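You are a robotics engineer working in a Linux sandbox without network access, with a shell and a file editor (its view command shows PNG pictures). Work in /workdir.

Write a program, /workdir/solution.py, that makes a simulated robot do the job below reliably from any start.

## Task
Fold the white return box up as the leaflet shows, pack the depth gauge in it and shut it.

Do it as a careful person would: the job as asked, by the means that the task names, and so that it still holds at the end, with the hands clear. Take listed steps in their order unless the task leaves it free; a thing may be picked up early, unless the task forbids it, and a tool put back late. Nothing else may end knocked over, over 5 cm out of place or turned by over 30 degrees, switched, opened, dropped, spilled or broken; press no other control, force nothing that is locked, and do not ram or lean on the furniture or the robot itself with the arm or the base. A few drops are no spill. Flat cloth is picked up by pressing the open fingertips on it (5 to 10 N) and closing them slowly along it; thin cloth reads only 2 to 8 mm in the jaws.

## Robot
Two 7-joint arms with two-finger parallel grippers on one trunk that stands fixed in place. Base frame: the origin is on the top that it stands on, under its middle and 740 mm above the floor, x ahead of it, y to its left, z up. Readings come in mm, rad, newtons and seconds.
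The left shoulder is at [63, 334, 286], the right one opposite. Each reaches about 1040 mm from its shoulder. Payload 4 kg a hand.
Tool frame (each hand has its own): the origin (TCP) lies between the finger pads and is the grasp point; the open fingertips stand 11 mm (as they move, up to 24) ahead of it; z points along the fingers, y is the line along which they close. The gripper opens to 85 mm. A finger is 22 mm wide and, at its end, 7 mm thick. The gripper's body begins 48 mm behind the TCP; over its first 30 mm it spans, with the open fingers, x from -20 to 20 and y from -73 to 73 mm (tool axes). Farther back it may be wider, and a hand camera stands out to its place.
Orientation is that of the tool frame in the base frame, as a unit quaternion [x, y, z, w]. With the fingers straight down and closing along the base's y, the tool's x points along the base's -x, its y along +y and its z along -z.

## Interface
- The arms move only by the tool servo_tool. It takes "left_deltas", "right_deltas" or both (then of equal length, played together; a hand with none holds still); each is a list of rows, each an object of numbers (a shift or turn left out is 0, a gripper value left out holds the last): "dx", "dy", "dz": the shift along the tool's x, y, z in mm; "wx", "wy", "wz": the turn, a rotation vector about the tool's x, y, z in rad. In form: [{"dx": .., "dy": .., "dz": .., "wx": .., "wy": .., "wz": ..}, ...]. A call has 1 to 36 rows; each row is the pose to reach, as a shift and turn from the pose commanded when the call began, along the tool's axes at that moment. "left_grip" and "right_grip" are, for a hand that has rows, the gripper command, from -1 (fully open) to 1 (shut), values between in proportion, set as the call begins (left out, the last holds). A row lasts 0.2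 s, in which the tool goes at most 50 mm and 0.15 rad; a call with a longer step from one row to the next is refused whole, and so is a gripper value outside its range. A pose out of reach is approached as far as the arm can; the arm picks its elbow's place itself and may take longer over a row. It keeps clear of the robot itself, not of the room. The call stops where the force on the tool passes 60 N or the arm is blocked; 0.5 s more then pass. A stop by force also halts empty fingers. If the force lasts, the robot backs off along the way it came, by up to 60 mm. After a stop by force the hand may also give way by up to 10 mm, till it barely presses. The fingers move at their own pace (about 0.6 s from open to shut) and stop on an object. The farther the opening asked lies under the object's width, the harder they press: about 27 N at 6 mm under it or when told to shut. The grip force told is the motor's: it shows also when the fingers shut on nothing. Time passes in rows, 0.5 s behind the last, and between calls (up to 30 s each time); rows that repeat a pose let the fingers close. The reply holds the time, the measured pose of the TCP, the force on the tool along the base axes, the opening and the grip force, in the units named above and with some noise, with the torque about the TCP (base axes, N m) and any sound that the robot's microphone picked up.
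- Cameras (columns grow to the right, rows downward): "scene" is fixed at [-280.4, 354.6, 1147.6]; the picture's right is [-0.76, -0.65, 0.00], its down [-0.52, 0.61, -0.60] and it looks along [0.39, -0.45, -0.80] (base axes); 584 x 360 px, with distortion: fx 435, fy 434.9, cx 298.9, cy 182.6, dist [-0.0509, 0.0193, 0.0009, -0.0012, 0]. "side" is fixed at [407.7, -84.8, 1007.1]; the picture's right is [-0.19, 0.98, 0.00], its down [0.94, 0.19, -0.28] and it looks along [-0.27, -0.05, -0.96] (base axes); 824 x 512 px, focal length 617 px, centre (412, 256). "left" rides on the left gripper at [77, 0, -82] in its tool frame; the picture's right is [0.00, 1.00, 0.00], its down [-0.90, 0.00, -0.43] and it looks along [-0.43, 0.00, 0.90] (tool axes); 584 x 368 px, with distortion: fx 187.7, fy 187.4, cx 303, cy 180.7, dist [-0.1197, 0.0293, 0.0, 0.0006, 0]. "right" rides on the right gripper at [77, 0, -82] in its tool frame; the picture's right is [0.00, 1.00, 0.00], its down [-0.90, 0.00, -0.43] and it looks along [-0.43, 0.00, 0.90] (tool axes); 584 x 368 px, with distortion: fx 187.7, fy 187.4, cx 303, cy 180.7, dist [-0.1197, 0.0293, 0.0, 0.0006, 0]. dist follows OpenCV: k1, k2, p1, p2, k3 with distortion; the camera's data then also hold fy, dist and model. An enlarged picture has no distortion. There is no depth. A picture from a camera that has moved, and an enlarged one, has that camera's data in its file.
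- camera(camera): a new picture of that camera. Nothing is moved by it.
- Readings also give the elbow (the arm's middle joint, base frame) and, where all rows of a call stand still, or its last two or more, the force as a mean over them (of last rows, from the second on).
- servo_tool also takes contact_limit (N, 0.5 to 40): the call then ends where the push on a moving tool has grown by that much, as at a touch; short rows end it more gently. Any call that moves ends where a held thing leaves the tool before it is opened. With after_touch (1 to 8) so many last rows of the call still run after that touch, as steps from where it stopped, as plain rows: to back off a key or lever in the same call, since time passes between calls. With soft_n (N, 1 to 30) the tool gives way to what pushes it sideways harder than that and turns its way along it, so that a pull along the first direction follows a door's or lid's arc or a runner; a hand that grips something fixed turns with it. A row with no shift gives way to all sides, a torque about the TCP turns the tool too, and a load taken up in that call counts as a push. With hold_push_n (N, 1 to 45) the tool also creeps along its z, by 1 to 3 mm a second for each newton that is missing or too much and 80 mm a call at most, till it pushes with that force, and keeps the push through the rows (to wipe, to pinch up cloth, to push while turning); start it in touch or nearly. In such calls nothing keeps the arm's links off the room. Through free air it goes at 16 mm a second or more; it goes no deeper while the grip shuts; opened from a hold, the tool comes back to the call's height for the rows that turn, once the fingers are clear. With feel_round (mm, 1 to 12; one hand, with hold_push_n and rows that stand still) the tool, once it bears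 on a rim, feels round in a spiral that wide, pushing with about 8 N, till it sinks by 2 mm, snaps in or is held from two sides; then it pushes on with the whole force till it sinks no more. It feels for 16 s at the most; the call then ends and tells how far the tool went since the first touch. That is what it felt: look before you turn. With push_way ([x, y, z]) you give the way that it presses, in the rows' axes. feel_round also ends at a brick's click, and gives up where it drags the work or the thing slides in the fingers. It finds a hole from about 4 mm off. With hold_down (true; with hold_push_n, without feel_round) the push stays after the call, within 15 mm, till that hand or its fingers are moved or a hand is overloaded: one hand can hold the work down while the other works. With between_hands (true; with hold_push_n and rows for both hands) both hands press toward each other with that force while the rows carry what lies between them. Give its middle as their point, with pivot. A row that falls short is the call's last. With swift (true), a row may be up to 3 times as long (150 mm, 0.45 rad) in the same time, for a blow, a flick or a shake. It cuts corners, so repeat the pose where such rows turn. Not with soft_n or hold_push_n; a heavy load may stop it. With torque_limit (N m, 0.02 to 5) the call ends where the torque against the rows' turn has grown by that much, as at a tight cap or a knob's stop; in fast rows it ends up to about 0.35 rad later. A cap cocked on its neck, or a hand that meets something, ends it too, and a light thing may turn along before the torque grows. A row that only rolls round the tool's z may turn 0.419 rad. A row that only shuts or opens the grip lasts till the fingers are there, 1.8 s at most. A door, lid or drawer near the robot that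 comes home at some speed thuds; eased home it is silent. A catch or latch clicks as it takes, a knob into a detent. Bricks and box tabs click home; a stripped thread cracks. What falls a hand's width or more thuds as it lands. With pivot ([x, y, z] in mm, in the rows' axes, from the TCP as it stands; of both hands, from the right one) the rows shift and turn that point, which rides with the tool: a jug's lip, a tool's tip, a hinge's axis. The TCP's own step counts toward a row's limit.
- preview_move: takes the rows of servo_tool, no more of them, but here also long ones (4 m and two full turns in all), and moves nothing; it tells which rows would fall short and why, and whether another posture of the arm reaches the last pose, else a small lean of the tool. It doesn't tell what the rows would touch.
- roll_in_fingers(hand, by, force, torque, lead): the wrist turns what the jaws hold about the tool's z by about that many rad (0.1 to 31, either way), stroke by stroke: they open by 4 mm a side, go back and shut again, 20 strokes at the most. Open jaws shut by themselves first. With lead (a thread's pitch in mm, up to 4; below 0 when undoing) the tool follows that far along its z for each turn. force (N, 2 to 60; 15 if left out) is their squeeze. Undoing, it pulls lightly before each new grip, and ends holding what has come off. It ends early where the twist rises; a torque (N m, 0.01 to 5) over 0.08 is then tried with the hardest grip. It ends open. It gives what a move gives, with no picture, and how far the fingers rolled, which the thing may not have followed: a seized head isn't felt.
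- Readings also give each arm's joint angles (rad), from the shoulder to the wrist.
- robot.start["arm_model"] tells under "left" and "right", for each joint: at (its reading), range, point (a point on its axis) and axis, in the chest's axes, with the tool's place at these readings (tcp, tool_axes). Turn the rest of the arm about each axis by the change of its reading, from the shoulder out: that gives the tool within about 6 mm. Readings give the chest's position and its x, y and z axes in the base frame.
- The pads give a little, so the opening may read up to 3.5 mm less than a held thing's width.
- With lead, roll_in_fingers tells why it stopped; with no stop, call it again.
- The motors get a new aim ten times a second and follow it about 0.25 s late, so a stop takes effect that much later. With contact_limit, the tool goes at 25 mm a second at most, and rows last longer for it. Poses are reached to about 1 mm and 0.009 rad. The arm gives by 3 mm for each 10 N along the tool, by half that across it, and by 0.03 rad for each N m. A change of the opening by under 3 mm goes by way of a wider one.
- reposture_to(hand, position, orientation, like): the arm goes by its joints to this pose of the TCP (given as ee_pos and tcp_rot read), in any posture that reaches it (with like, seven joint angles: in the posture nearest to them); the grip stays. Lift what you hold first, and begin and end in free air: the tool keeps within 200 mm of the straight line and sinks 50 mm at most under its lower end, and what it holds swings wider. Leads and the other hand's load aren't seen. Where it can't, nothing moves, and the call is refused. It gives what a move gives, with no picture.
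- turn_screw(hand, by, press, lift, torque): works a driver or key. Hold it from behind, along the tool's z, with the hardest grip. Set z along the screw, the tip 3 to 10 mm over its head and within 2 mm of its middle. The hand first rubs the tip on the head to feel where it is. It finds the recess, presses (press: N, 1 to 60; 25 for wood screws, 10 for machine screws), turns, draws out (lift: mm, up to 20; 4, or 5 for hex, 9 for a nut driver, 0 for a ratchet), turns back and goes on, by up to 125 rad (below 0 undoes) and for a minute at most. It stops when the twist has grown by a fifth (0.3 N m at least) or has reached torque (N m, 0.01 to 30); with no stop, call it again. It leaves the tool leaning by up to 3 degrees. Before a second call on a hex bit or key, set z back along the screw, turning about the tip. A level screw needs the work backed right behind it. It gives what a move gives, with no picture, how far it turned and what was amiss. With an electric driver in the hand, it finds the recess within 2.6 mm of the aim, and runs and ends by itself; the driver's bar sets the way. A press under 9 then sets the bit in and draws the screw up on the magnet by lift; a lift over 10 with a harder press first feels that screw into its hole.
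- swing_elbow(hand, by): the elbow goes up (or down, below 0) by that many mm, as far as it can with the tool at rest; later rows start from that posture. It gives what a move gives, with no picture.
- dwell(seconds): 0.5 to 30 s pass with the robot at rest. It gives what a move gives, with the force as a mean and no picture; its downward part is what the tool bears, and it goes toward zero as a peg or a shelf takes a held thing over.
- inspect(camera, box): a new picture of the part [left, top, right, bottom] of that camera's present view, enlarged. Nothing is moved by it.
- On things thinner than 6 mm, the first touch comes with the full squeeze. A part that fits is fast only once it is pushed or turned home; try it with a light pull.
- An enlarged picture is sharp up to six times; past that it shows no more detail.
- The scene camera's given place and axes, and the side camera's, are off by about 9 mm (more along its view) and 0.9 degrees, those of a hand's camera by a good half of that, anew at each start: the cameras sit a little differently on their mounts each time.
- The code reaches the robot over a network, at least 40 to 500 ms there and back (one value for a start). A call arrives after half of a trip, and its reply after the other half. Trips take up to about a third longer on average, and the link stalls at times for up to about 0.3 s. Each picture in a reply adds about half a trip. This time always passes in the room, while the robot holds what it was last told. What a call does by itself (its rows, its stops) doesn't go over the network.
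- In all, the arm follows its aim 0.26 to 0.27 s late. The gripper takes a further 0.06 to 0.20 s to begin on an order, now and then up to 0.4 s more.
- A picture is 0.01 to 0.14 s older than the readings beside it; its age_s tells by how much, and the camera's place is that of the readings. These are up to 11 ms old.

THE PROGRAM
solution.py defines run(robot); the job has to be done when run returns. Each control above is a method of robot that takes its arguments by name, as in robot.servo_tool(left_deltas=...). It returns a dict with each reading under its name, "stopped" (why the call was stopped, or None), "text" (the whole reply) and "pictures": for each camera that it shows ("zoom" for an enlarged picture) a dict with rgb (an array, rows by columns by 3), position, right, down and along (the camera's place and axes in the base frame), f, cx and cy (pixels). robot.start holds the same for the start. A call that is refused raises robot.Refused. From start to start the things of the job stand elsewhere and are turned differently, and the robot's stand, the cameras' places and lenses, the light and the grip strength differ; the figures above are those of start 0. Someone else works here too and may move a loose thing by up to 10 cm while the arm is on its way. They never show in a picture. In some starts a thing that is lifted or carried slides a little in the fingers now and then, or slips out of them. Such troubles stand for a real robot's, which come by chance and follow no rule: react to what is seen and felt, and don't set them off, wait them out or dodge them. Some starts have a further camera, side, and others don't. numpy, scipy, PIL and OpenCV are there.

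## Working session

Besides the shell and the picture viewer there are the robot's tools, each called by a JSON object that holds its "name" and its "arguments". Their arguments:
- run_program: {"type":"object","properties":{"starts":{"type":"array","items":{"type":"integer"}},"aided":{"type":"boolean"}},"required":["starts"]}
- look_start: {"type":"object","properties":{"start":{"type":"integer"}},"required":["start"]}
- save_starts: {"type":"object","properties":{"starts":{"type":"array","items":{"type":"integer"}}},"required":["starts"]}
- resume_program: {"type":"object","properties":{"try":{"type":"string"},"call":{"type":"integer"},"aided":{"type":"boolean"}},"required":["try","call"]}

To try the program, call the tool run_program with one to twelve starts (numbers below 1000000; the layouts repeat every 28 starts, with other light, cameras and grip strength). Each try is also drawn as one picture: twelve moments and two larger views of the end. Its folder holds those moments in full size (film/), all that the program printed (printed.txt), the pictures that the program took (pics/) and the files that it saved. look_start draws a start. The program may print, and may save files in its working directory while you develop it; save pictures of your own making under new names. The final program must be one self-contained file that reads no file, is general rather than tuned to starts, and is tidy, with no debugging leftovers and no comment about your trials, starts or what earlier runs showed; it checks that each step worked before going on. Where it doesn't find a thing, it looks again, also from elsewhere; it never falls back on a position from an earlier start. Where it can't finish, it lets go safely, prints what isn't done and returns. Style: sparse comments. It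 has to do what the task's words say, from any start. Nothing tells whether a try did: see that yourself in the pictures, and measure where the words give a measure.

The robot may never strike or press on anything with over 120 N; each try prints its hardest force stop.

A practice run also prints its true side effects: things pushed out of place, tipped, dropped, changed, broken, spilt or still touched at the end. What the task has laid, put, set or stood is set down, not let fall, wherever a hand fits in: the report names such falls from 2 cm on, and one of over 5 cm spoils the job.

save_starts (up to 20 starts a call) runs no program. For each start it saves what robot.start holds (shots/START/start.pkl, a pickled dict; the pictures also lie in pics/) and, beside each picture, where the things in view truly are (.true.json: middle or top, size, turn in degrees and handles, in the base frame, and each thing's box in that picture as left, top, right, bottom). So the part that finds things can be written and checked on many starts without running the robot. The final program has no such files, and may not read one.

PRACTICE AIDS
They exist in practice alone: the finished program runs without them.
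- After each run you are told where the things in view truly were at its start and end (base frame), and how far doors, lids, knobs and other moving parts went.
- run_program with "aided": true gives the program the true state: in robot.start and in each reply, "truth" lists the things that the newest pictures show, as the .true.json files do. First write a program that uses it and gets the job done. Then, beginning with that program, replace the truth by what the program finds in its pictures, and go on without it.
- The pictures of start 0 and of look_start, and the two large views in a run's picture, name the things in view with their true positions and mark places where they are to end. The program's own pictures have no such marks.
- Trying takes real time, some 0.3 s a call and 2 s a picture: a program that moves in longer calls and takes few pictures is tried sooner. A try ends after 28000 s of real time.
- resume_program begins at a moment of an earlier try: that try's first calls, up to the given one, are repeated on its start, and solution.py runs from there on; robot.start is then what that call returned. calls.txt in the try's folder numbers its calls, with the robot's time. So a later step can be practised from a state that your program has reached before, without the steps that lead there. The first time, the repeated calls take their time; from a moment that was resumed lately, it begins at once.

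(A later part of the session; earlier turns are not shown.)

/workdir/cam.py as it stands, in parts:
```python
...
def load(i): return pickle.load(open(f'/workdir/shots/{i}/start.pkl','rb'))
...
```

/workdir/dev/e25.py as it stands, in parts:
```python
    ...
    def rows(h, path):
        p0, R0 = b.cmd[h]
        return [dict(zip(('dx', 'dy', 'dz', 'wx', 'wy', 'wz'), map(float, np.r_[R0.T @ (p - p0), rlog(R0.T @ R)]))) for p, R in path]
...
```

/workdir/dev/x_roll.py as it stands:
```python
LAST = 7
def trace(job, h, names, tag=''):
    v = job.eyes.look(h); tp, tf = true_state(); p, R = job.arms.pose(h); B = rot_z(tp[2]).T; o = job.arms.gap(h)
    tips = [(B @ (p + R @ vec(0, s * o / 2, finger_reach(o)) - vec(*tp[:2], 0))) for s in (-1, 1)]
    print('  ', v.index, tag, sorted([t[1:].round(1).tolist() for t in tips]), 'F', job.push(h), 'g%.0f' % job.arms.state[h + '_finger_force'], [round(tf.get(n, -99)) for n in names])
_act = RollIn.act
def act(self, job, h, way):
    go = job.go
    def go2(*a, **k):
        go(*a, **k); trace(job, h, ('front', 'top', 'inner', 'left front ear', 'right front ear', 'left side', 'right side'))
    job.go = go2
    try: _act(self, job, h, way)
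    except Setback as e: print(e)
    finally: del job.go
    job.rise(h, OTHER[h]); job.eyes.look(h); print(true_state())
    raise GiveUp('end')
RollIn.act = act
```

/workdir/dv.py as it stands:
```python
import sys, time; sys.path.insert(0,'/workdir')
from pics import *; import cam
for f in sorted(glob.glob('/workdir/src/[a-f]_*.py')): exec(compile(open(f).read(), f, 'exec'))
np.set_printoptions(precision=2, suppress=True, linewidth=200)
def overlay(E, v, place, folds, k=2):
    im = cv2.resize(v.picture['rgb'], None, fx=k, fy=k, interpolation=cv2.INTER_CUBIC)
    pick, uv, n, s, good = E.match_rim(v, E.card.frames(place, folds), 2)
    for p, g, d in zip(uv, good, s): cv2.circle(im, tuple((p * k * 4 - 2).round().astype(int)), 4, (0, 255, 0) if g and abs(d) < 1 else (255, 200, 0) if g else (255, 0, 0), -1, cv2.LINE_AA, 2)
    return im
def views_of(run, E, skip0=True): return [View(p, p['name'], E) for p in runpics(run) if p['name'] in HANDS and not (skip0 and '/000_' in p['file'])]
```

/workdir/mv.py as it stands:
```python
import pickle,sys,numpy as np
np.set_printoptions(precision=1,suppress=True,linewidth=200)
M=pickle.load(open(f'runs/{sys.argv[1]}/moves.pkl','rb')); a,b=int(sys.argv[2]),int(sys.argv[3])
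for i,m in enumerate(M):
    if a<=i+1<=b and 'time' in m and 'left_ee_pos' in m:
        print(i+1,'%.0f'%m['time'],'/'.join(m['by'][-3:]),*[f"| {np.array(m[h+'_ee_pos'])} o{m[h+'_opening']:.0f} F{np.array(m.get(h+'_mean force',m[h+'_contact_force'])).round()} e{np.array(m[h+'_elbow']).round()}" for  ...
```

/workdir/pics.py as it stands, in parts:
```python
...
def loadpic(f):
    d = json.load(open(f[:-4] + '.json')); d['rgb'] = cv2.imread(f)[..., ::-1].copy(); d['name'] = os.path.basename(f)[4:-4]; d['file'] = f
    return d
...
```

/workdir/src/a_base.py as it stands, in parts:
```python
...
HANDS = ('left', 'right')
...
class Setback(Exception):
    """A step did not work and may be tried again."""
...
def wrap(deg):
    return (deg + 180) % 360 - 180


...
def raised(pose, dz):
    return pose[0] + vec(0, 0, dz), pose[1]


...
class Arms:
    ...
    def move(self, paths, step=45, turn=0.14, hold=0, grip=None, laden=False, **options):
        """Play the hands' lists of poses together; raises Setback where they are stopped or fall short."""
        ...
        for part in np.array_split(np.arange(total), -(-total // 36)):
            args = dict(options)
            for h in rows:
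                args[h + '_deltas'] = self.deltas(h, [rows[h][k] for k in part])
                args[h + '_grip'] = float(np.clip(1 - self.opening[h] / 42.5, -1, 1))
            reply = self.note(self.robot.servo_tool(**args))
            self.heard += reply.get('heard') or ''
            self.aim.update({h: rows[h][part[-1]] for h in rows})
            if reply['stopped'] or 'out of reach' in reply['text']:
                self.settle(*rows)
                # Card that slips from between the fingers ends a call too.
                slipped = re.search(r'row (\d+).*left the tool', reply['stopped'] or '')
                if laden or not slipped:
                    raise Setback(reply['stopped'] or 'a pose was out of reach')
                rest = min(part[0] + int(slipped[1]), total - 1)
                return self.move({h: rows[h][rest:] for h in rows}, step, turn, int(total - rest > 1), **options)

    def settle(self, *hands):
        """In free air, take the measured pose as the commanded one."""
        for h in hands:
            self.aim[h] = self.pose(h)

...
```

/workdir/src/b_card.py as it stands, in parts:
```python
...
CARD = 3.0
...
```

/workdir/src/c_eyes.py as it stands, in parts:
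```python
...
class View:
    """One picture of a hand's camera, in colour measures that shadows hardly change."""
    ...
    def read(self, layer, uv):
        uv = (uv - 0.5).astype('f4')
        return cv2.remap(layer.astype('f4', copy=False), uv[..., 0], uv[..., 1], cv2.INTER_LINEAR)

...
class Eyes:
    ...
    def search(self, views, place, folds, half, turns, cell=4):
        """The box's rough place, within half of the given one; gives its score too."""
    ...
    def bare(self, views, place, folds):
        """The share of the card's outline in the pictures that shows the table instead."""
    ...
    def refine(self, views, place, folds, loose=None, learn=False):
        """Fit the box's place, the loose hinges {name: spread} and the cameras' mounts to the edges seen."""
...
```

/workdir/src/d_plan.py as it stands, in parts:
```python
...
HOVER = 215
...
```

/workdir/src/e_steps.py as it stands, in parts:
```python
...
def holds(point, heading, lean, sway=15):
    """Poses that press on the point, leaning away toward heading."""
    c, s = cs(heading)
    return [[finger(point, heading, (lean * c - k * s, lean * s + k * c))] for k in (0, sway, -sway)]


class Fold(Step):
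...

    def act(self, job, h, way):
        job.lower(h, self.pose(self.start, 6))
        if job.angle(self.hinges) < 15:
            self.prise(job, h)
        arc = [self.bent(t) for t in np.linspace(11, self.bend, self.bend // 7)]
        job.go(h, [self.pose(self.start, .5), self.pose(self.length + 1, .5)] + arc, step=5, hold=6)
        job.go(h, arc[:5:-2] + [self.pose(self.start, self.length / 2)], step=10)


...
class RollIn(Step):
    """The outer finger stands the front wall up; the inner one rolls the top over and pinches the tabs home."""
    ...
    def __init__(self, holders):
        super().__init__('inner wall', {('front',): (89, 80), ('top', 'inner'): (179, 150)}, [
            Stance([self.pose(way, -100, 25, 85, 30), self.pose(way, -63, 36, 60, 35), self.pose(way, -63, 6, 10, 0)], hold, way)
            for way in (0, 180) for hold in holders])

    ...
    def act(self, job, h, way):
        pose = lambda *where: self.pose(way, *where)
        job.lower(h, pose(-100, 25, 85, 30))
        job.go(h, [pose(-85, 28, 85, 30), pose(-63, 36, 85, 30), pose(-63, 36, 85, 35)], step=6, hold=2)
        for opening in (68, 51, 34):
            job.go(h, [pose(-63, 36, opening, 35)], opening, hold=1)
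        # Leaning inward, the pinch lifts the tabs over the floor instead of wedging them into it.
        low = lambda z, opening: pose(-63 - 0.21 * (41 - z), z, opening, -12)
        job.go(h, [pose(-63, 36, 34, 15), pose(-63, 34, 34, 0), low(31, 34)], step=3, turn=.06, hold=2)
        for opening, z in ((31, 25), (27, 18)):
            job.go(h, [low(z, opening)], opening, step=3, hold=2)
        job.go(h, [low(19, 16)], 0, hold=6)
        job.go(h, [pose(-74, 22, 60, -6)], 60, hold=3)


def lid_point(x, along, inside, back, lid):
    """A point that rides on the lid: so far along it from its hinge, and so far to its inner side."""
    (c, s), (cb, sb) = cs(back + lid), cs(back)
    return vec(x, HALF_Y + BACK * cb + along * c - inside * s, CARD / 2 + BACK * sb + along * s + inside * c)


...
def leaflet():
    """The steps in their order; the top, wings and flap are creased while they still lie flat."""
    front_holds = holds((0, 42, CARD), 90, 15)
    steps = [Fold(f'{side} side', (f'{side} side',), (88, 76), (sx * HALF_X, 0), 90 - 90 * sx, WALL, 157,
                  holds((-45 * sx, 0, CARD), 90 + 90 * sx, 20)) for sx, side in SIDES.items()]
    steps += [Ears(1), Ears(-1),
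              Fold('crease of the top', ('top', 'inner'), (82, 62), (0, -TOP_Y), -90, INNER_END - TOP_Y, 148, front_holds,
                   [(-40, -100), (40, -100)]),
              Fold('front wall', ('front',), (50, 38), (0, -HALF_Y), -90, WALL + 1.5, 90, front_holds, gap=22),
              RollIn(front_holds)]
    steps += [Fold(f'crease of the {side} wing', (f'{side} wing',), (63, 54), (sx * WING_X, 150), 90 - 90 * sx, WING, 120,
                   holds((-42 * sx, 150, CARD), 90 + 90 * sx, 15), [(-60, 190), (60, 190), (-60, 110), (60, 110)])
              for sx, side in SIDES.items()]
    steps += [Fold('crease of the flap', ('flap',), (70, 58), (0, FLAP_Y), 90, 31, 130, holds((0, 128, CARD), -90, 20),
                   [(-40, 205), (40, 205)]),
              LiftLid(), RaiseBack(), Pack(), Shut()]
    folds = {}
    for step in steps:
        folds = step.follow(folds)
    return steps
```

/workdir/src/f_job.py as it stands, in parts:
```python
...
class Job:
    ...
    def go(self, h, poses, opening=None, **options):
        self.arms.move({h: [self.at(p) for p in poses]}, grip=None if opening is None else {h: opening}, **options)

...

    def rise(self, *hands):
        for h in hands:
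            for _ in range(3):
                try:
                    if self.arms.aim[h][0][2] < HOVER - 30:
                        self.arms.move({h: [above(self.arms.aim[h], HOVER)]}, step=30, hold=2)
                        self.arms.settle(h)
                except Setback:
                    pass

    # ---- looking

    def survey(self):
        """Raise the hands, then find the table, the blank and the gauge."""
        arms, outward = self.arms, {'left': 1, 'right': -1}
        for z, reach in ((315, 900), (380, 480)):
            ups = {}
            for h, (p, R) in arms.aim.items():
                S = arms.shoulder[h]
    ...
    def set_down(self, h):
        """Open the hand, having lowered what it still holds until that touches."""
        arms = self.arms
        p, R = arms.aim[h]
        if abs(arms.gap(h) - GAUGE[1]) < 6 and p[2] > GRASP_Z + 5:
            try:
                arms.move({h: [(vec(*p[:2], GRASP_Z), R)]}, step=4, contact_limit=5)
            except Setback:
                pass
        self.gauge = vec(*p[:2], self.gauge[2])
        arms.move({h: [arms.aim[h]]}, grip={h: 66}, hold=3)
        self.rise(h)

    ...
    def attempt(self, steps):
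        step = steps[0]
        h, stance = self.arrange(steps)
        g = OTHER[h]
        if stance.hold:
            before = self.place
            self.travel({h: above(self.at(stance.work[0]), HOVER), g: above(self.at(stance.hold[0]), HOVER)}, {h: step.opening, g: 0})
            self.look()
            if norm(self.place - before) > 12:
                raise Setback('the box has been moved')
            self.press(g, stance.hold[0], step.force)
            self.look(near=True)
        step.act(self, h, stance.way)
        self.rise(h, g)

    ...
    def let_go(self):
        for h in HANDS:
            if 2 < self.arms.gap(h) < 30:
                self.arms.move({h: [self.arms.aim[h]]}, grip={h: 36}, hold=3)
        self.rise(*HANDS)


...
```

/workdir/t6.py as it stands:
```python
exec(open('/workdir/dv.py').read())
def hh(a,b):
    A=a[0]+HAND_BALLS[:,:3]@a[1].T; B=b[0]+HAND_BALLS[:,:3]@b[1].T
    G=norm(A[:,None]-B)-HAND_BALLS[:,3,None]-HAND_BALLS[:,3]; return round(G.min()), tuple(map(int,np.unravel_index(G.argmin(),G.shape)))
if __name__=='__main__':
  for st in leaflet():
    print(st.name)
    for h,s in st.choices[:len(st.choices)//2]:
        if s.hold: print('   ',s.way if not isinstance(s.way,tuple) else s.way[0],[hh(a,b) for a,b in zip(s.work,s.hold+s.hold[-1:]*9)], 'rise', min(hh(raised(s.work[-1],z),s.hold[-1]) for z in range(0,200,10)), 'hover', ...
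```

{"name": "resume_program", "arguments": {"try": "051_start20", "call": 175, "aided": true}}

```text
start 20: the program ran to its end; ended at 535 s after 41 calls; force stops 2, the hardest at 80 N; side effects: none; picture: runs/058_start20/film.png
truly, at the start (base frame, mm): white return box middle [494.0, 324.0, 2.0], turned 138.0 degrees; depth gauge middle [735.0, 380.0, 10.0], turned 127.0 degrees; white return box inside top [492.0, 323.0, 3.0], turned 138.0 degrees; leaflet middle [299.0, 518.0, 133.0], turned 27.0 degrees; white return box right front ear middle [474.0, 453.0, 2.0], turned to -0.0 degrees (shut 90.0, open 0.0); white return box lid flap middle [340.0, 154.0, 2.0], turned to 0.0 degrees (shut 90.0, open 0.0); white return box left lid wing middle [455.0, 144.0, 2.0], turned to 0.0 degrees (shut 90.0, open 0.0); white return box right side middle [418.0, 392.0, 2.0], turned to 0.0 degrees (shut 90.0, open 0.0); white return box lid middle [388.0, 207.0, 2.0], turned to -0.0 degrees (shut 90.0, open 0.0); white return box wall top middle [563.0, 401.0, 2.0], turned to -0.0 degrees (shut 90.0, open 0.0); white return box right back ear middle [365.0, 332.0, 2.0], turned to 0.0 degrees (shut 90.0, open 0.0); white return box front wall middle [548.0, 384.0, 2.0], turned to -0.0 degrees (shut 90.0, open 0.0); white return box inner wall middle [578.0, 418.0, 2.0], turned to 0.0 degrees (shut 90.0, open 0.0); white return box left back ear middle [515.0, 197.0, 2.0], turned to 0.0 degrees (shut 90.0, open 0.0); white return box back wall middle [439.0, 264.0, 2.0], turned to -0.0 degrees (shut 90.0, open 0.0); white return box right lid wing middle [319.0, 266.0, 2.0], turned to 0.0 degrees (shut 90.0, open 0.0)
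truly, at the end (base frame, mm): white return box middle [393.0, 170.0, 2.0], turned 107.0 degrees; depth gauge middle [735.0, 380.0, 10.0], turned 127.0 degrees; white return box inside top [391.0, 170.0, 3.0], turned 107.0 degrees; white return box inner wall middle [455.0, 189.0, 47.0], turned to 30.1 degrees (shut 90.0, open 0.0); white return box wall top middle [473.0, 195.0, 35.0], turned to 71.1 degrees (shut 90.0, open 0.0); white return box right front ear middle [434.0, 248.0, 25.0], turned to 80.1 degrees (shut 90.0, open 0.0); white return box front wall middle [463.0, 192.0, 17.0], turned to 51.9 degrees (shut 90.0, open 0.0); white return box left front ear middle [470.0, 130.0, 25.0], turned to 82.7 degrees (shut 90.0, open 0.0); white return box right side middle [368.0, 252.0, 21.0], turned to 78.6 degrees (shut 90.0, open 0.0); white return box left side middle [418.0, 89.0, 21.0], turned to 79.2 degrees (shut 90.0, open 0.0); white return box right back ear middle [315.0, 212.0, 25.0], turned to 80.8 degrees (shut 90.0, open 0.0); white return box left back ear middle [352.0, 90.0, 25.0], turned to 76.8 degrees (shut 90.0, open 0.0); white return box back wall middle [315.0, 146.0, 2.0], turned to -0.0 degrees (shut 90.0, open 0.0); white return box lid middle [243.0, 123.0, 2.0], turned to 0.2 degrees (shut 90.0, open 0.0); white return box right lid wing middle [213.0, 209.0, 2.0], turned to 0.1 degrees (shut 90.0, open 0.0); white return box left lid wing middle [268.0, 35.0, 2.0], turned to 0.2 degrees (shut 90.0, open 0.0)
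truly, parts that move: white return box right front ear turns from 90 (shut) to 0 (open) degrees: -0 at the start, -0 to 100.4 on the way, 80.1 at the end; white return box lid flap turns from 90 (shut) to 0 (open) degrees: 0 at the start, 0 to 0 on the way, 0 at the end; white return box left lid wing turns from 90 (shut) to 0 (open) degrees: 0 at the start, 0 to 0.2 on the way, 0.2 at the end; white return box right side turns from 90 (shut) to 0 (open) degrees: 0 at the start, 0 to 92.1 on the way, 78.6 at the end; white return box lid turns from 90 (shut) to 0 (open) degrees: -0 at the start, -0.2 to 0.2 on the way, 0.2 at the end; white return box wall top turns from 90 (shut) to 0 (open) degrees: -0 at the start, -0 to 98.6 on the way, 71.1 at the end; white return box right back ear turns from 90 (shut) to 0 (open) degrees: 0 at the start, 0 to 80.9 on the way, 80.8 at the end; white return box front wall turns from 90 (shut) to 0 (open) degrees: -0 at the start, -0 to 90.6 on the way, 51.9 at the end
INNER WALL t=471 at [402. 170. 107.] l0 room 30
   look 1   err [-1.   1.7  0.1] {} 
   7  [[-100.6, 53.2], [-26.9, 96.1]] F [-0.4 -0.6  0.3] g0 [44, 63, 3, 83, 80, 77, 76]
   8  [[-100.5, 24.1], [-26.7, 66.9]] F [-0.1 -0.5 -0.2] g0 [44, 63, 3, 83, 80, 77, 76]
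   9  [[-64.6, 37.0], [5.6, 85.4]] F [-1.  -3.2 -0.3] g0 [86, 60, 3, 98, 99, 77, 75]
   10  [[-64.7, 35.9], [-7.8, 75.0]] F [-0.4 -2.2 -0.7] g1 [86, 59, 3, 98, 100, 77, 75]
   11  [[-63.8, 36.6], [-21.6, 65.8]] F [-1.7 -2.7 -1. ] g1 [87, 58, 3, 98, 100, 77, 76]
   12  [[-64.3, 36.9], [-35.6, 56.8]] F [ 0.  -1.3  1.4] g0 [87, 62, 4, 99, 100, 79, 78]
   13  [[-67.9, 36.6], [-32.9, 28.9]] F [ 1.  -4.6 12.4] g4 [85, 90, 32, 89, 95, 89, 92]
   stopped stopped in row 5 (left hand): the held thing left the tool; the commanded pose is now the measured one [array([ 4.1,  2.4, 12.4]), array([-4.4, -5.5, 22.6])]
   stopped stopped in row 2 (left hand): the held thing left the tool; the commanded pose is now the measured one [array([0.8, 0.6, 7.4]), array([-3.1, -4.6, 22.5])]
   14  [[-66.7, 27.0], [-36.7, 20.5]] F [-2.1  1.   5.8] g1 [90, 99, 38, 90, 90, 90, 90]
   stopped stopped in row 5 (left hand): the held thing left the tool; the commanded pose is now the measured one [array([-0.3, -2.3,  5.8]), array([0.4, 0.1, 0.2])]
   15  [[-67.4, 20.7], [-40.0, 14.8]] F [-0.2 -0.   5.4] g1 [90, 98, 51, 90, 90, 90, 90]
   16  [[-65.9, 21.8], [-42.8, 17.1]] F [0.3 0.2 4. ] g24 [91, 94, 61, 90, 90, 90, 90]
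   17  [[-77.9, 21.9], [-17.9, 15.6]] F [-0.1 -0.4 -0.3] g0 [68, 72, 30, 85, 85, 82, 82]
   stopped stopped in row 4 (right hand): the force on the tool passed its limit at 79 N (the readings are from after the [array([ 0.4, -0. , -0.3]), array([-0.4, -0.2,  1.2])]
   stopped stopped in row 4 (right hand): the force on the tool passed its limit at 80 N (the readings are from after the [array([ 2.3,  1.5, -2.1]), array([-1.8, -1.7,  3.6])]
(array([393., 170., 107.]), {'inner': 30.1, 'top': 71.1, 'right back ear': 80.8, 'left back ear': 76.8, 'front': 51.9, 'left front ear': 82.7, 'right front ear': 80.1, 'back': -0.0, 'left side': 79.2, 'right side': 78.6, 'lid': 0.2, 'right wing': 0.1, 'left wing': 0.2, 'flap': 0.0})
Stopped: end. Not done: inner wall, crease of the left wing, crease of the right wing, crease of the flap, lid off the table, back wall, depth gauge, lid shut.
real 189 cpu 9
```

```bash
cd /workdir && python3 mv.py 058_start20 20 42 | cut -c1-250; ls runs/058_start20/film
```

```text
20 505 act/act/go2 | [453.6 187.8  68. ] o51 F[ 3. -1. -1.] e[383. 210. 525.] | [355.6 157.2  28.1] o0 F[-2. -4. 23.] e[303. -96. 542.] 
22 507 act/act/go2 | [461.7 190.9  65.6] o35 F[1. 0. 1.] e[388. 211. 525.] | [355.6 157.3  28.1] o0 F[-2. -4. 22.] e[303. -96. 542.] 
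24 512 act/act/go2 | [445.5 184.4  54.9] o36 F[ 4.  2. 12.] e[224. 150. 628.] | [355.1 157.3  28.1] o0 F[-4. -6. 23.] e[301. -94. 538.] 
26 514 act/act/go2 | [445.9 184.1  49.5] o43 F[1. 1. 7.] e[225. 145. 625.] | [355.  157.1  28.9] o0 F[-3. -5. 23.] e[302. -97. 540.] stopped in row 5 (left hand): the held thing left the tool; the comman
27 516 act/act/go2 | [446.5 184.8  48.2] o32 F[0. 0. 1.] e[231. 145. 625.] | [354.9 157.3  28.9] o0 F[-0. -1.  2.] e[302. -97. 540.] stopped in row 2 (left hand): the held thing left the tool; the comman
28 517 act/act/go2 | [447.7 184.9  46.4] o31 F[-0. -2.  6.] e[232. 146. 619.] | [355.2 157.6  28.9] o0 F[0. 0. 0.] e[302. -97. 540.] 
30 519 act/act/go2 | [450.1 185.7  42. ] o28 F[-1.  0.  7.] e[237. 145. 623.] | [355.2 157.6  29.1] o0 F[0. 0. 0.] e[302. -97. 540.] stopped in row 5 (left hand): the held thing left the tool; the comman
31 521 act/act/go2 | [450.5 185.6  40.6] o28 F[ 0. -0.  5.] e[241. 144. 617.] | [355.2 157.5  29. ] o0 F[-0. -0.  1.] e[302. -97. 540.] 
33 524 act/act/go2 | [454.6 187.1  42.7] o24 F[-0.  0.  4.] e[240. 146. 618.] | [355.3 157.5  29. ] o0 F[-0. -0.  0.] e[302. -97. 540.] 
35 526 act/act/go2 | [443.  183.3  37.1] o60 F[ 0. -0. -0.] e[252. 154. 614.] | [355.1 157.6  29.4] o0 F[-0. -0.  1.] e[302. -97. 540.] 
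37 528 attempt/act/rise | [442.8 194.8  95.7] o60 F[ 2.  2. -2.] e[195. 162. 648.] | [357.5 172.   73.9] o0 F[-2. -2.  4.] e[ 275. -107.  572.] stopped in row 4 (right hand): the force on the tool passed its limit 
38 530 attempt/act/rise | [441.9 203.3 145.5] o60 F[-1.  3. -3.] e[145. 175. 666.] | [356.9 184.3 117.1] o0 F[-2. -2.  1.] e[ 254. -119.  592.] stopped in row 4 (right hand): the force on the tool passed its limit 
39 531 attempt/act/rise | [434.9 211.  194.7] o54 F[ 12.   8. -56.] e[106. 203. 684.] | [353.7 194.7 159.9] o0 F[-12.  -8.  57.] e[ 238. -133.  611.] 
40 534 attempt/act/rise | [442.9 203.4 216.8] o60 F[ 0. -0.  0.] e[113. 213. 688.] | [330.1 156.7 314.2] o0 F[-0. -0.  0.] e[ 208. -212.  662.] 
00_471s.png
01_471s.png
02_496s.png
03_496s.png
04_496s.png
05_496s.png
06_524s.png
07_524s.png
08_524s.png
09_524s.png
10_535s.png
11_535s.png
```

View /workdir/runs/058_start20/film.png

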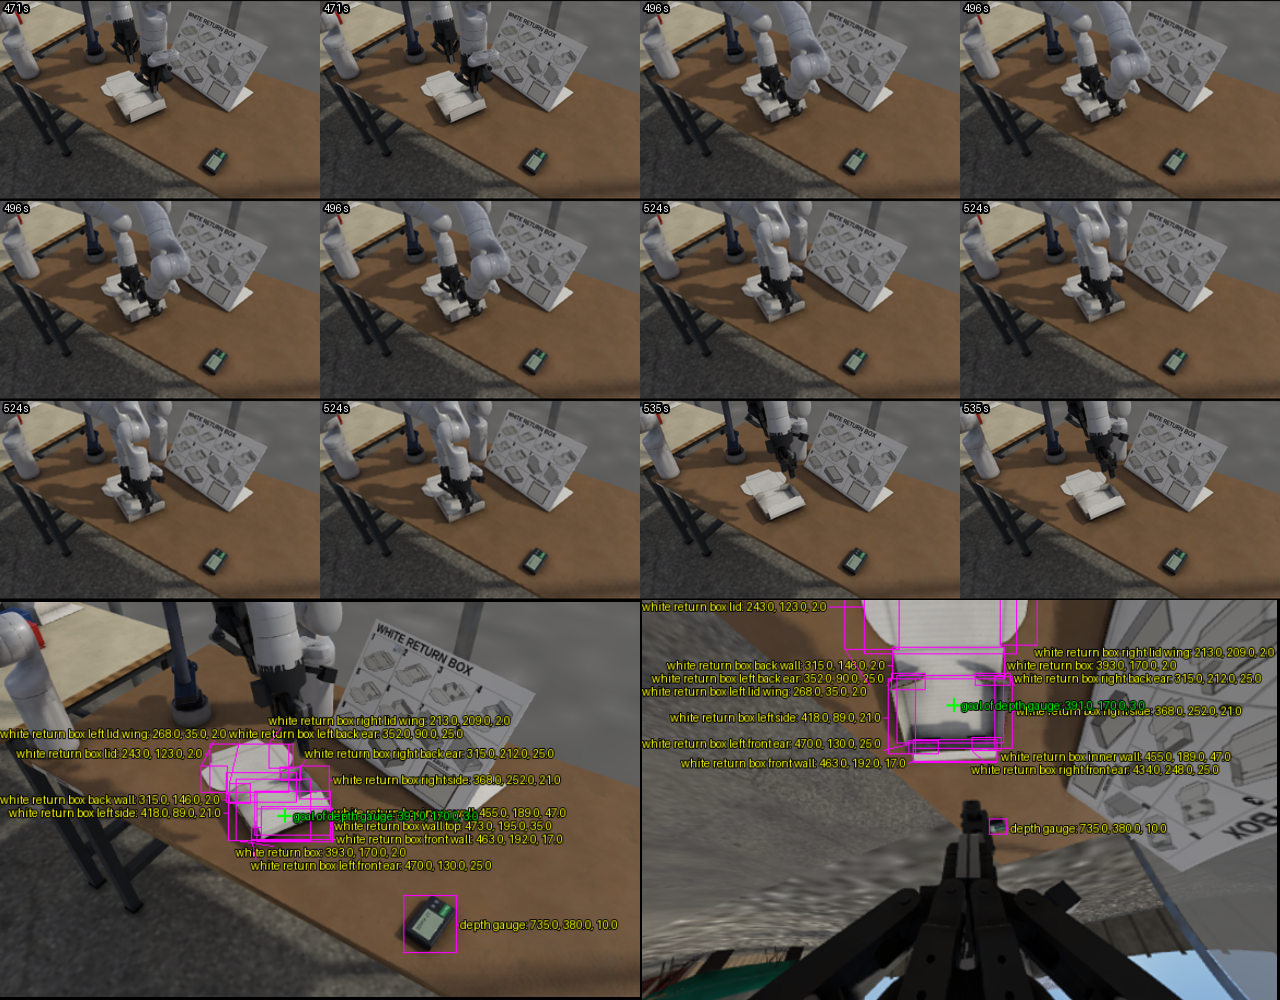

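```bash
cd /workdir && python3 - <<'E'
p='/workdir/src/e_steps.py'; s=open(p).read()
old=s[s.index("        # Leaning inward, the pinch"):s.index("def lid_point")]
new='''        job.go(h, [pose(-63, 36, 34, 15), pose(-63, 34, 34, 0), self.low(way, 31, 34)], step=3, turn=.06, hold=2)
        job.go(h, [self.low(way, 10, 31)], 31, step=3, hold=2)
        job.go(h, [self.low(way, 11, 18)], 0, hold=6)
        job.go(h, [pose(-74, 14, 60, -4)], 60, hold=3)
        job.go(h, [pose(-74, 50, 60, 0), pose(-100, 80, 60, 10)], step=12)


'''
s=s.replace(old,new)
s=s.replace('''    def act(self, job, h, way):
        pose = lambda *where: self.pose(way, *where)
''','''    def low(self, heading, z, opening):
        """Leaning inward, a pinch lifts the tabs over the floor instead of wedging them into it."""
        return self.pose(heading, -63 - 0.14 * (41 - z), z, opening, -8)

    def act(self, job, h, way):
        pose = lambda *where: self.pose(way, *where)
''')
s=s.replace("self.pose(way, -63, 6, 10, 0)], hold, way)","self.low(way, 11, 18)], hold, way)")
s=s.replace("RollIn(front_holds)]","RollIn(holds((0, 42, CARD), 90, 28))]").replace("front_holds = holds((0, 42, CARD), 90, 15)","front_holds = holds((0, 42, CARD), 90, 20)")
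open(p,'w').write(s)
p='/workdir/src/a_base.py'; s=open(p).read()
old=s[s.index("            if reply['stopped'] or 'out of reach'"):s.index("    def settle")]
new='''            if reply['stopped'] or 'out of reach' in reply['text']:
                wanted, rest = dict(self.aim), re.search(r'row (\\d+).*left the tool', reply['stopped'] or '')
                self.settle(*HANDS)
                if laden or not rest:
                    raise Setback(reply['stopped'] or 'a pose was out of reach')
                # Card that slips from between the fingers ends a call too, and relaxes both arms.
                rest = {h: rows[h][part[0] + int(rest[1]):] or rows[h][-1:] for h in rows}
                return self.move({h: rest.get(h, [wanted[h]]) for h in HANDS}, step, turn, 2, **options)

'''
s=s.replace(old,new); open(p,'w').write(s)
p='/workdir/src/f_job.py'; s=open(p).read()
old=s[s.index("    def rise(self"):s.index("    # ---- looking")]
new='''    def rise(self):
        """Low hands go up together, so that they cannot hook on each other."""
        for _ in range(3):
            low = {h: pose for h, pose in self.arms.aim.items() if pose[0][2] < HOVER - 30}
            if not low:
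                return
            lift = HOVER - min(p[2] for p, _ in low.values())
            try:
                self.arms.move({h: [raised(pose, lift)] for h, pose in low.items()}, step=30, hold=2)
                self.arms.settle(*low)
            except Setback:
                pass

'''
s=s.replace(old,new).replace("self.rise(h, g)","self.rise()").replace("self.rise(h)","self.rise()").replace("self.rise(*HANDS)","self.rise()")
open(p,'w').write(s)
E
sed -i 's/job.rise(h, OTHER\[h\])/job.rise()/' dev/x_roll.py; python3 t6.py | grep -A6 "inner wall" | cut -c1-150; python3 mkres.py 051_start20 6 dev/x_roll.py
```

```text
inner wall
    0 [(61, (2, 5)), (44, (2, 5)), (28, (2, 0))] rise (8, (2, 5)) hover (90, (0, 5)) (74, (2, 0))
    0 [(64, (2, 5)), (48, (2, 5)), (24, (2, 1))] rise (17, (2, 5)) hover (96, (0, 5)) (71, (2, 1))
    0 [(64, (2, 5)), (48, (2, 5)), (24, (2, 2))] rise (17, (2, 5)) hover (96, (0, 5)) (71, (2, 2))
    180 [(61, (1, 5)), (44, (1, 5)), (28, (1, 0))] rise (8, (1, 5)) hover (90, (0, 5)) (74, (1, 0))
    180 [(64, (1, 5)), (48, (1, 5)), (24, (1, 1))] rise (17, (1, 5)) hover (96, (0, 5)) (71, (1, 1))
    180 [(64, (1, 5)), (48, (1, 5)), (24, (1, 2))] rise (17, (1, 5)) hover (96, (0, 5)) (71, (1, 2))
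resume 051_start20 call 175
```

{"name": "resume_program", "arguments": {"try": "051_start20", "call": 175, "aided": true}}

```text
start 20: the program ran to its end; ended at 529 s after 37 calls; force stops 0; side effects: none; picture: runs/059_start20/film.png
truly, at the start (base frame, mm): white return box middle [494.0, 324.0, 2.0], turned 138.0 degrees; depth gauge middle [735.0, 380.0, 10.0], turned 127.0 degrees; white return box inside top [492.0, 323.0, 3.0], turned 138.0 degrees; leaflet middle [299.0, 518.0, 133.0], turned 27.0 degrees; white return box right front ear middle [474.0, 453.0, 2.0], turned to -0.0 degrees (shut 90.0, open 0.0); white return box lid flap middle [340.0, 154.0, 2.0], turned to 0.0 degrees (shut 90.0, open 0.0); white return box left lid wing middle [455.0, 144.0, 2.0], turned to 0.0 degrees (shut 90.0, open 0.0); white return box right side middle [418.0, 392.0, 2.0], turned to 0.0 degrees (shut 90.0, open 0.0); white return box lid middle [388.0, 207.0, 2.0], turned to -0.0 degrees (shut 90.0, open 0.0); white return box wall top middle [563.0, 401.0, 2.0], turned to -0.0 degrees (shut 90.0, open 0.0); white return box right back ear middle [365.0, 332.0, 2.0], turned to 0.0 degrees (shut 90.0, open 0.0); white return box front wall middle [548.0, 384.0, 2.0], turned to -0.0 degrees (shut 90.0, open 0.0); white return box inner wall middle [578.0, 418.0, 2.0], turned to 0.0 degrees (shut 90.0, open 0.0); white return box left back ear middle [515.0, 197.0, 2.0], turned to 0.0 degrees (shut 90.0, open 0.0); white return box back wall middle [439.0, 264.0, 2.0], turned to -0.0 degrees (shut 90.0, open 0.0); white return box right lid wing middle [319.0, 266.0, 2.0], turned to 0.0 degrees (shut 90.0, open 0.0)
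truly, at the end (base frame, mm): white return box middle [405.0, 171.0, 2.0], turned 107.0 degrees; depth gauge middle [735.0, 380.0, 10.0], turned 127.0 degrees; white return box inside top [403.0, 170.0, 3.0], turned 107.0 degrees; white return box right back ear middle [329.0, 210.0, 21.0], turned to 80.9 degrees (shut 90.0, open 0.0); white return box left back ear middle [362.0, 96.0, 20.0], turned to 76.9 degrees (shut 90.0, open 0.0); white return box wall top middle [461.0, 188.0, 41.0], turned to 82.7 degrees (shut 90.0, open 0.0); white return box back wall middle [327.0, 147.0, 2.0], turned to 0.1 degrees (shut 90.0, open 0.0); white return box left side middle [429.0, 93.0, 21.0], turned to 91.2 degrees (shut 90.0, open 0.0); white return box right side middle [381.0, 249.0, 21.0], turned to 90.8 degrees (shut 90.0, open 0.0); white return box inner wall middle [457.0, 187.0, 22.0], turned to 96.2 degrees (shut 90.0, open 0.0); white return box front wall middle [464.0, 189.0, 21.0], turned to 89.3 degrees (shut 90.0, open 0.0); white return box lid middle [255.0, 125.0, 2.0], turned to -0.1 degrees (shut 90.0, open 0.0); white return box left front ear middle [478.0, 134.0, 20.0], turned to 89.5 degrees (shut 90.0, open 0.0); white return box left lid wing middle [279.0, 37.0, 2.0], turned to 0.2 degrees (shut 90.0, open 0.0); white return box right lid wing middle [226.0, 212.0, 2.0], turned to 0.1 degrees (shut 90.0, open 0.0); white return box lid flap middle [186.0, 104.0, 2.0], turned to 0.0 degrees (shut 90.0, open 0.0)
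truly, parts that move: white return box right front ear turns from 90 (shut) to 0 (open) degrees: -0 at the start, -0 to 100.6 on the way, 89.5 at the end; white return box lid flap turns from 90 (shut) to 0 (open) degrees: 0 at the start, 0 to 0 on the way, 0 at the end; white return box left lid wing turns from 90 (shut) to 0 (open) degrees: 0 at the start, 0 to 0.2 on the way, 0.2 at the end; white return box right side turns from 90 (shut) to 0 (open) degrees: 0 at the start, 0 to 91 on the way, 90.8 at the end; white return box lid turns from 90 (shut) to 0 (open) degrees: -0 at the start, -0.2 to -0 on the way, -0.1 at the end; white return box wall top turns from 90 (shut) to 0 (open) degrees: -0 at the start, -0 to 99.2 on the way, 82.7 at the end; white return box right back ear turns from 90 (shut) to 0 (open) degrees: 0 at the start, 0 to 80.9 on the way, 80.9 at the end; white return box front wall turns from 90 (shut) to 0 (open) degrees: -0 at the start, -0 to 90.7 on the way, 89.3 at the end
INNER WALL t=471 at [402. 170. 107.] l0 room 30
   look 2 near  err [-1.   2.   0.2] {} 
   7  [[-100.2, 53.2], [-26.3, 95.9]] F [ 0.2 -0.3 -0.3] g0 [44, 63, 3, 83, 80, 77, 76]
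   8  [[-100.1, 23.9], [-26.0, 66.3]] F [-0.1  0.   0.1] g0 [44, 63, 3, 83, 80, 77, 76]
   9  [[-64.2, 37.0], [5.7, 85.8]] F [-1.2 -2.7 -0.6] g0 [85, 60, 3, 97, 99, 77, 75]
   10  [[-64.0, 36.1], [-7.2, 75.5]] F [ 0.  -3.  -1.5] g1 [87, 58, 3, 98, 100, 77, 76]
   11  [[-63.0, 36.8], [-21.0, 66.2]] F [-0.7 -2.9 -1.2] g1 [88, 58, 3, 99, 101, 78, 76]
   12  [[-64.1, 37.2], [-35.7, 57.0]] F [ 0.2 -2.1  2. ] g1 [87, 62, 4, 98, 99, 79, 78]
   13  [[-64.0, 32.5], [-29.1, 27.5]] F [ 0.9 -0.7  7.5] g0 [91, 98, 18, 95, 93, 92, 91]
   stopped stopped in row 5 (left hand): the held thing left the tool; the commanded pose is now the measured one [array([0.4, 1.1, 7.5]), array([-3. , -3. , 23.5])]
   stopped stopped in row 5 (left hand): the held thing left the tool; the commanded pose is now the measured one [array([-0.8, -0.5,  3.4]), array([-0.6, -1.4,  2.2])]
   14  [[-66.4, 12.3], [-34.8, 7.6]] F [ 0.2 -0.1  5.7] g2 [91, 99, 49, 90, 90, 91, 91]
   15  [[-65.9, 13.0], [-54.0, 11.4]] F [-1.  -3.   6.1] g28 [91, 71, 109, 90, 90, 91, 91]
   heard click, click
   16  [[-71.9, 13.8], [-11.9, 9.1]] F [ 0.2  0.4 -0.2] g0 [89, 83, 96, 90, 90, 91, 91]
   17  [[-97.5, 79.7], [-38.3, 90.0]] F [-0.9  0.6 -0.1] g0 [89, 83, 96, 90, 90, 91, 91]
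(array([405., 171., 107.]), {'inner': 96.2, 'top': 82.7, 'right back ear': 80.9, 'left back ear': 76.9, 'front': 89.3, 'left front ear': 89.5, 'right front ear': 89.5, 'back': 0.1, 'left side': 91.2, 'right side': 90.8, 'lid': -0.1, 'right wing': 0.1, 'left wing': 0.2})
Stopped: end. Not done: inner wall, crease of the left wing, crease of the right wing, crease of the flap, lid off the table, back wall, depth gauge, lid shut.
real 163 cpu 8
```

```bash
cd /workdir && python3 mv.py 059_start20 24 34 | cut -c1-200; cat pics.py; cat > ev.py <<'E'
exec(open('/workdir/dv.py').read())
import pickle
short = lambda n: ''.join(w[0] for w in n.split()) if ' ' in n else n[:3]
class Run:
    def __init__(s, run):
        s.run = run; s.log = pickle.load(open(f'/workdir/runs/{run}/log.pkl', 'rb'))
        s.files = [f for f in sorted(glob.glob(f'/workdir/runs/{run}/pics/*.png')) if '/000_' not in f]
    def get(s, i):
        L = s.log[i]; E = Eyes(None); E.mount, E.certainty, E.brown = L['mount'], L['certainty'], L['brown']
        return L, E, [View(loadpic(s.files[k - 1]), h, E) for k, h in L['views']]
E
ls runs/051_start2/pics | head -20
```

```text
24 511 act/act/go2 | [444.3 184.2  52.5] o35 F[0. 1. 8.] e[234. 150. 624.] | [350.1 157.2  28.4] o0 F[-3. -3. 23.] e[253. -70. 554.] 
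26 513 act/act/go2 | [447.4 185.6  48.2] o33 F[-1. -0.  3.] e[241. 150. 620.] | [349.7 157.   29.2] o0 F[-1. -1.  2.] e[255. -70. 555.] stopped in row 5 (left hand): the held thing left the tool; the 
27 515 act/act/go2 | [447.8 185.6  45. ] o32 F[-0. -0.  0.] e[244. 151. 622.] | [349.4 157.   29.3] o0 F[ 0. -0.  2.] e[256. -72. 555.] stopped in row 5 (left hand): the held thing left the tool; the 
28 518 act/act/go2 | [450.1 186.1  32.8] o32 F[0. 0. 6.] e[257. 152. 613.] | [349.8 157.2  28.4] o0 F[-4. -3. 26.] e[254. -69. 552.] 
30 521 act/act/go2 | [459.2 189.1  36.1] o12 F[ 3. -0.  6.] e[261. 155. 612.] | [349.9 157.3  28.5] o0 F[-4. -3. 26.] e[254. -69. 552.] 
32 523 act/act/go2 | [443.6 184.1  29.9] o60 F[-0.  0. -0.] e[266. 156. 612.] | [350.  157.3  28.4] o0 F[-3. -3. 26.] e[254. -69. 552.] 
34 526 act/act/go2 | [472.3 195.  103.1] o60 F[-0. -1. -0.] e[282. 185. 612.] | [350.1 157.4  28.4] o0 F[-4. -2. 26.] e[254. -69. 552.] 
import glob, json, cv2, numpy as np, os
def loadpic(f):
    d = json.load(open(f[:-4] + '.json')); d['rgb'] = cv2.imread(f)[..., ::-1].copy(); d['name'] = os.path.basename(f)[4:-4]; d['file'] = f
    return d
def runpics(run): return [loadpic(f) for f in sorted(glob.glob(f'/workdir/runs/{run}/pics/*.png'))]
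000_left.json
000_left.png
000_right.json
000_right.png
000_scene.json
000_scene.png
000_side.json
000_side.png
008_left.json
008_left.png
009_right.json
009_right.png
012_left.json
012_left.png
013_right.json
013_right.png
014_scene.json
014_scene.png
018_left.json
018_left.png
```

```bash
cd /workdir && cat > e1.py <<'E'
exec(open('/workdir/ev.py').read())
for run in sys.argv[1:]:
    r = Run(run); print(run)
    for i, L in enumerate(r.log):
        if not L['near'] and L['ok']: continue
        L, E, V = r.get(i); tp, tf = L['truth']; place, folds = L['before']
        fit = E.refine(V, place, folds, {n: 5 for n, a in folds.items() if a > 5})
        print(i, 'near' if L['near'] else '    ', L['ok'], 'n', fit.count, 'share %.2f' % fit.share, 'bare %.3f' % E.bare(V, fit.place, fit.folds), ['%.3f' % E.bare([v], fit.place, fit.folds) for v in V], 'true bare %.3f' % E.bare(V, tp, {**folds, **tf}), wrap(fit.place - tp).round(1), fit.spread[:3].round(2))
E
OMP_NUM_THREADS=1 python3 e1.py 051_start2 > /tmp/a.txt & OMP_NUM_THREADS=1 python3 e1.py 051_start20 051_start24; wait; cat /tmp/a.txt
```

```text
051_start20
4 near True n 275 share 0.55 bare 0.000 ['0.000', '0.000'] true bare 0.001 [-0.6  0.3  0.6] [0.27 0.23 0.1 ]
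7 near True n 246 share 0.49 bare 0.014 ['0.000', '0.031'] true bare 0.012 [ 0.1  1.5 -0.2] [0.27 0.27 0.13]
10 near True n 248 share 0.44 bare 0.028 ['0.000', '0.059'] true bare 0.027 [-0.5  1.1  0.4] [0.27 0.28 0.12]
13 near True n 273 share 0.48 bare 0.009 ['0.018', '0.000'] true bare 0.009 [-1.   1.   0.3] [0.33 0.28 0.11]
16 near True n 146 share 0.34 bare 0.001 ['0.000', '0.001'] true bare 0.001 [0.7 1.  0.3] [0.4  0.26 0.11]
19 near True n 156 share 0.30 bare 0.000 ['0.000', '0.000'] true bare 0.001 [-0.7  0.3  0.3] [0.33 0.35 0.15]
22 near True n 213 share 0.43 bare 0.001 ['0.002', '0.000'] true bare 0.001 [-0.8  1.7  0.4] [0.42 0.32 0.14]
25 near True n 198 share 0.45 bare 0.001 ['0.000', '0.001'] true bare 0.000 [0.5 1.3 0.5] [0.45 0.37 0.15]
28 near True n 165 share 0.34 bare 0.001 ['0.000', '0.002'] true bare 0.001 [-0.7  0.7  0.3] [0.52 0.37 0.17]
31 near True n 181 share 0.38 bare 0.001 ['0.001', '0.001'] true bare 0.000 [-0.8  2.   0.7] [0.47 0.3  0.14]
34 near True n 174 share 0.38 bare 0.003 ['0.000', '0.006'] true bare 0.003 [-0.2  1.4  0.3] [0.51 0.38 0.15]
37 near True n 121 share 0.29 bare 0.015 ['0.016', '0.015'] true bare 0.188 [3.6 2.3 0.6] [0.38 0.63 0.2 ]
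42 near True n 51 share 0.11 bare 0.050 ['0.002', '0.113'] true bare 0.131 [-10.9  -8.5  -5.1] [0.61 0.75 0.28]
45 near True n 147 share 0.44 bare 0.000 ['0.000', '0.000'] true bare 0.097 [ 0.2 -2.6 -0.2] [0.92 0.36 0.27]
48 near True n 188 share 0.43 bare 0.003 ['0.004', '0.002'] true bare 0.004 [-0.8  0.1  0.3] [0.39 0.46 0.14]
51 near True n 147 share 0.32 bare 0.000 ['0.000', '0.000'] true bare 0.000 [-0.2  0.3  0.3] [0.35 1.   0.16]
55 near False n 128 share 0.30 bare 0.154 ['0.000', '0.211'] true bare 0.154 [0.6 0.3 0.4] [0.72 0.68 0.26]
56      False n 13 share 0.03 bare 0.504 ['0.536', '0.013'] true bare 0.000 [-2.4  0.1 -1.6] [2.78 2.88 2.07]
59 near False n 57 share 0.22 bare 0.293 ['0.211', '0.373'] true bare 0.241 [-0.3  0.6  0.6] [0.66 0.38 0.43]
62 near False n 63 share 0.27 bare 0.233 ['0.079', '0.316'] true bare 0.222 [-0.4  0.8  0.3] [0.68 0.41 0.46]
63      False n 144 share 0.56 bare 0.010 ['0.000', '0.018'] true bare 0.010 [-0.3  0.7  0.4] [0.38 0.99 0.22]
64      False n 144 share 0.51 bare 0.006 ['0.000', '0.011'] true bare 0.006 [0.2 1.4 0.4] [0.41 0.72 0.24]
051_start24
7 near True n 207 share 0.41 bare 0.000 ['0.000', '0.000'] true bare 0.000 [-0.  -0.4 -0.3] [0.3  0.37 0.12]
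10 near True n 172 share 0.31 bare 0.003 ['0.005', '0.001'] true bare 0.003 [-0.4 -0.2 -0.6] [0.4  0.43 0.12]
13 near True n 209 share 0.42 bare 0.008 ['0.000', '0.020'] true bare 0.007 [ 1.4  0.3 -0.4] [0.31 0.39 0.12]
16 near True n 170 share 0.31 bare 0.010 ['0.000', '0.025'] true bare 0.011 [ 1.6  0.1 -0.5] [0.42 0.48 0.15]
19 near False n 185 share 0.33 bare 0.216 ['0.392', '0.001'] true bare 0.215 [ 1.2  0.4 -0.5] [0.36 0.41 0.15]
22 near True n 111 share 0.26 bare 0.003 ['0.005', '0.000'] true bare 0.004 [ 0.2 -0.  -0.3] [0.34 0.46 0.14]
25 near True n 118 share 0.24 bare 0.002 ['0.001', '0.002'] true bare 0.002 [-0.3 -0.4  0.4] [0.4  0.43 0.17]
28 near True n 230 share 0.46 bare 0.016 ['0.018', '0.014'] true bare 0.016 [ 0.6 -1.3  0.2] [0.34 0.37 0.14]
31 near True n 212 share 0.45 bare 0.027 ['0.046', '0.000'] true bare 0.025 [-0.1 -0.4 -0.2] [0.34 0.4  0.13]
34 near True n 192 share 0.43 bare 0.000 ['0.000', '0.000'] true bare 0.000 [ 0.   0.2 -0.2] [0.39 0.31 0.14]
37 near True n 234 share 0.47 bare 0.004 ['0.000', '0.007'] true bare 0.005 [ 0.5  0.2 -0.3] [0.4  0.32 0.13]
42 near True n 165 share 0.49 bare 0.009 ['0.000', '0.015'] true bare 0.008 [ 0.5  0.3 -0.3] [0.62 0.39 0.19]
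45 near False n 119 share 0.34 bare 0.074 ['0.001', '0.164'] true bare 0.075 [ 0.1 -0.3 -0.3] [0.45 0.37 0.2 ]
48 near True n 125 share 0.27 bare 0.033 ['0.000', '0.060'] true bare 0.033 [-0.2  0.4 -0.4] [0.5  0.84 0.21]
50      False n 0 share 0.00 bare 0.899 ['0.958', '0.736'] true bare 0.000 [-173.7  115.5   53.6] [30. 30. 10.]
051_start2
7 near True n 239 share 0.48 bare 0.042 ['0.018', '0.064'] true bare 0.042 [ 0.5 -0.1 -0.5] [0.28 0.24 0.1 ]
8      False n 279 share 0.50 bare 0.097 ['0.003', '0.209'] true bare 0.053 [ 0.4  0.2 -0.4] [0.25 0.24 0.1 ]
10 near False n 237 share 0.48 bare 0.135 ['0.011', '0.311'] true bare 0.134 [ 0.4  0.3 -0.3] [0.26 0.27 0.11]
13 near False n 221 share 0.39 bare 0.255 ['0.001', '0.497'] true bare 0.256 [0.8 0.2 0.6] [0.31 0.32 0.11]
20 near False n 210 share 0.37 bare 0.217 ['0.350', '0.052'] true bare 0.214 [-0.2  0.1 -0.5] [0.33 0.33 0.12]
23 near True n 121 share 0.28 bare 0.040 ['0.050', '0.024'] true bare 0.041 [ 0.3  0.1 -0.2] [0.3  0.36 0.12]
26 near False n 120 share 0.24 bare 0.057 ['0.067', '0.032'] true bare 0.056 [ 0.3  0.3 -0. ] [0.33 0.35 0.15]
29 near False n 215 share 0.42 bare 0.053 ['0.074', '0.025'] true bare 0.052 [ 0.3 -0.1 -0.4] [0.31 0.36 0.12]
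32 near True n 217 share 0.47 bare 0.022 ['0.013', '0.036'] true bare 0.021 [1.3 0.2 0.7] [0.36 0.31 0.13]
35 near False n 228 share 0.44 bare 0.104 ['0.016', '0.168'] true bare 0.105 [ 0.  -0.2 -0. ] [0.38 0.3  0.14]
40 near True n 156 share 0.44 bare 0.025 ['0.000', '0.043'] true bare 0.025 [0.3 0.4 0.1] [0.66 0.32 0.21]
43 near False n 163 share 0.44 bare 0.170 ['0.000', '0.404'] true bare 0.172 [1.  0.5 0.7] [0.38 0.32 0.22]
46 near False n 127 share 0.27 bare 0.500 ['0.006', '0.764'] true bare 0.498 [0.5 0.6 0.2] [0.75 1.16 0.22]
50 near False n 144 share 0.33 bare 0.360 ['0.007', '0.511'] true bare 0.360 [0.3 0.2 0.1] [0.63 0.6  0.24]
53 near False n 52 share 0.23 bare 0.460 ['0.285', '0.606'] true bare 0.391 [ 0.4  0.9 -0. ] [0.82 0.43 0.47]
54      False n 173 share 0.68 bare 0.075 ['0.000', '0.145'] true bare 0.076 [ 0.2 -0.6  0.5] [0.32 1.19 0.21]
55      False n 156 share 0.68 bare 0.055 ['0.000', '0.110'] true bare 0.055 [-0.   0.9  0.5] [0.32 0.43 0.26]
56 near False n 129 share 0.54 bare 0.382 ['0.000', '0.551'] true bare 0.380 [-0.2  0.2  0.1] [0.4 0.4 0.3]
57      False n 157 share 0.57 bare 0.084 ['0.000', '0.160'] true bare 0.084 [-0.2 -0.   0.1] [0.31 0.81 0.23]
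```

```bash
cd /workdir && cat > e2.py <<'E'
exec(open('/workdir/ev.py').read())
rows=[]
for a in sys.argv[1:]:
    run,i,k=a.split(':'); L,E,V=Run(run).get(int(i)); v=V[int(k)]
    w=np.stack([v.wood,v.white,0*v.wood],-1)*255
    print(a, E.brown, np.percentile(v.hue,[5,25,50,75,95]))
    rows.append(np.hstack([v.picture['rgb'],w.astype('u1')]))
cv2.imwrite('/tmp/o.png',np.vstack(rows)[...,::-1])
E
python3 e2.py 051_start2:46:1 051_start2:13:1 051_start24:19:0
```

```text
051_start2:46:1 {'left': np.float32(0.6781335), 'right': np.float32(0.6407163), 'scene': np.float32(0.59903264)} [-0.67 -0.41 -0.24 -0.03  0.06]
051_start2:13:1 {'left': np.float32(0.6781335), 'right': np.float32(0.6407163), 'scene': np.float32(0.59903264)} [-0.82 -0.41 -0.25  0.    0.1 ]
051_start24:19:0 {'left': np.float32(0.5219307), 'right': np.float32(0.4791336), 'scene': np.float32(0.67204666)} [-0.64 -0.52 -0.33 -0.09  0.04]
```

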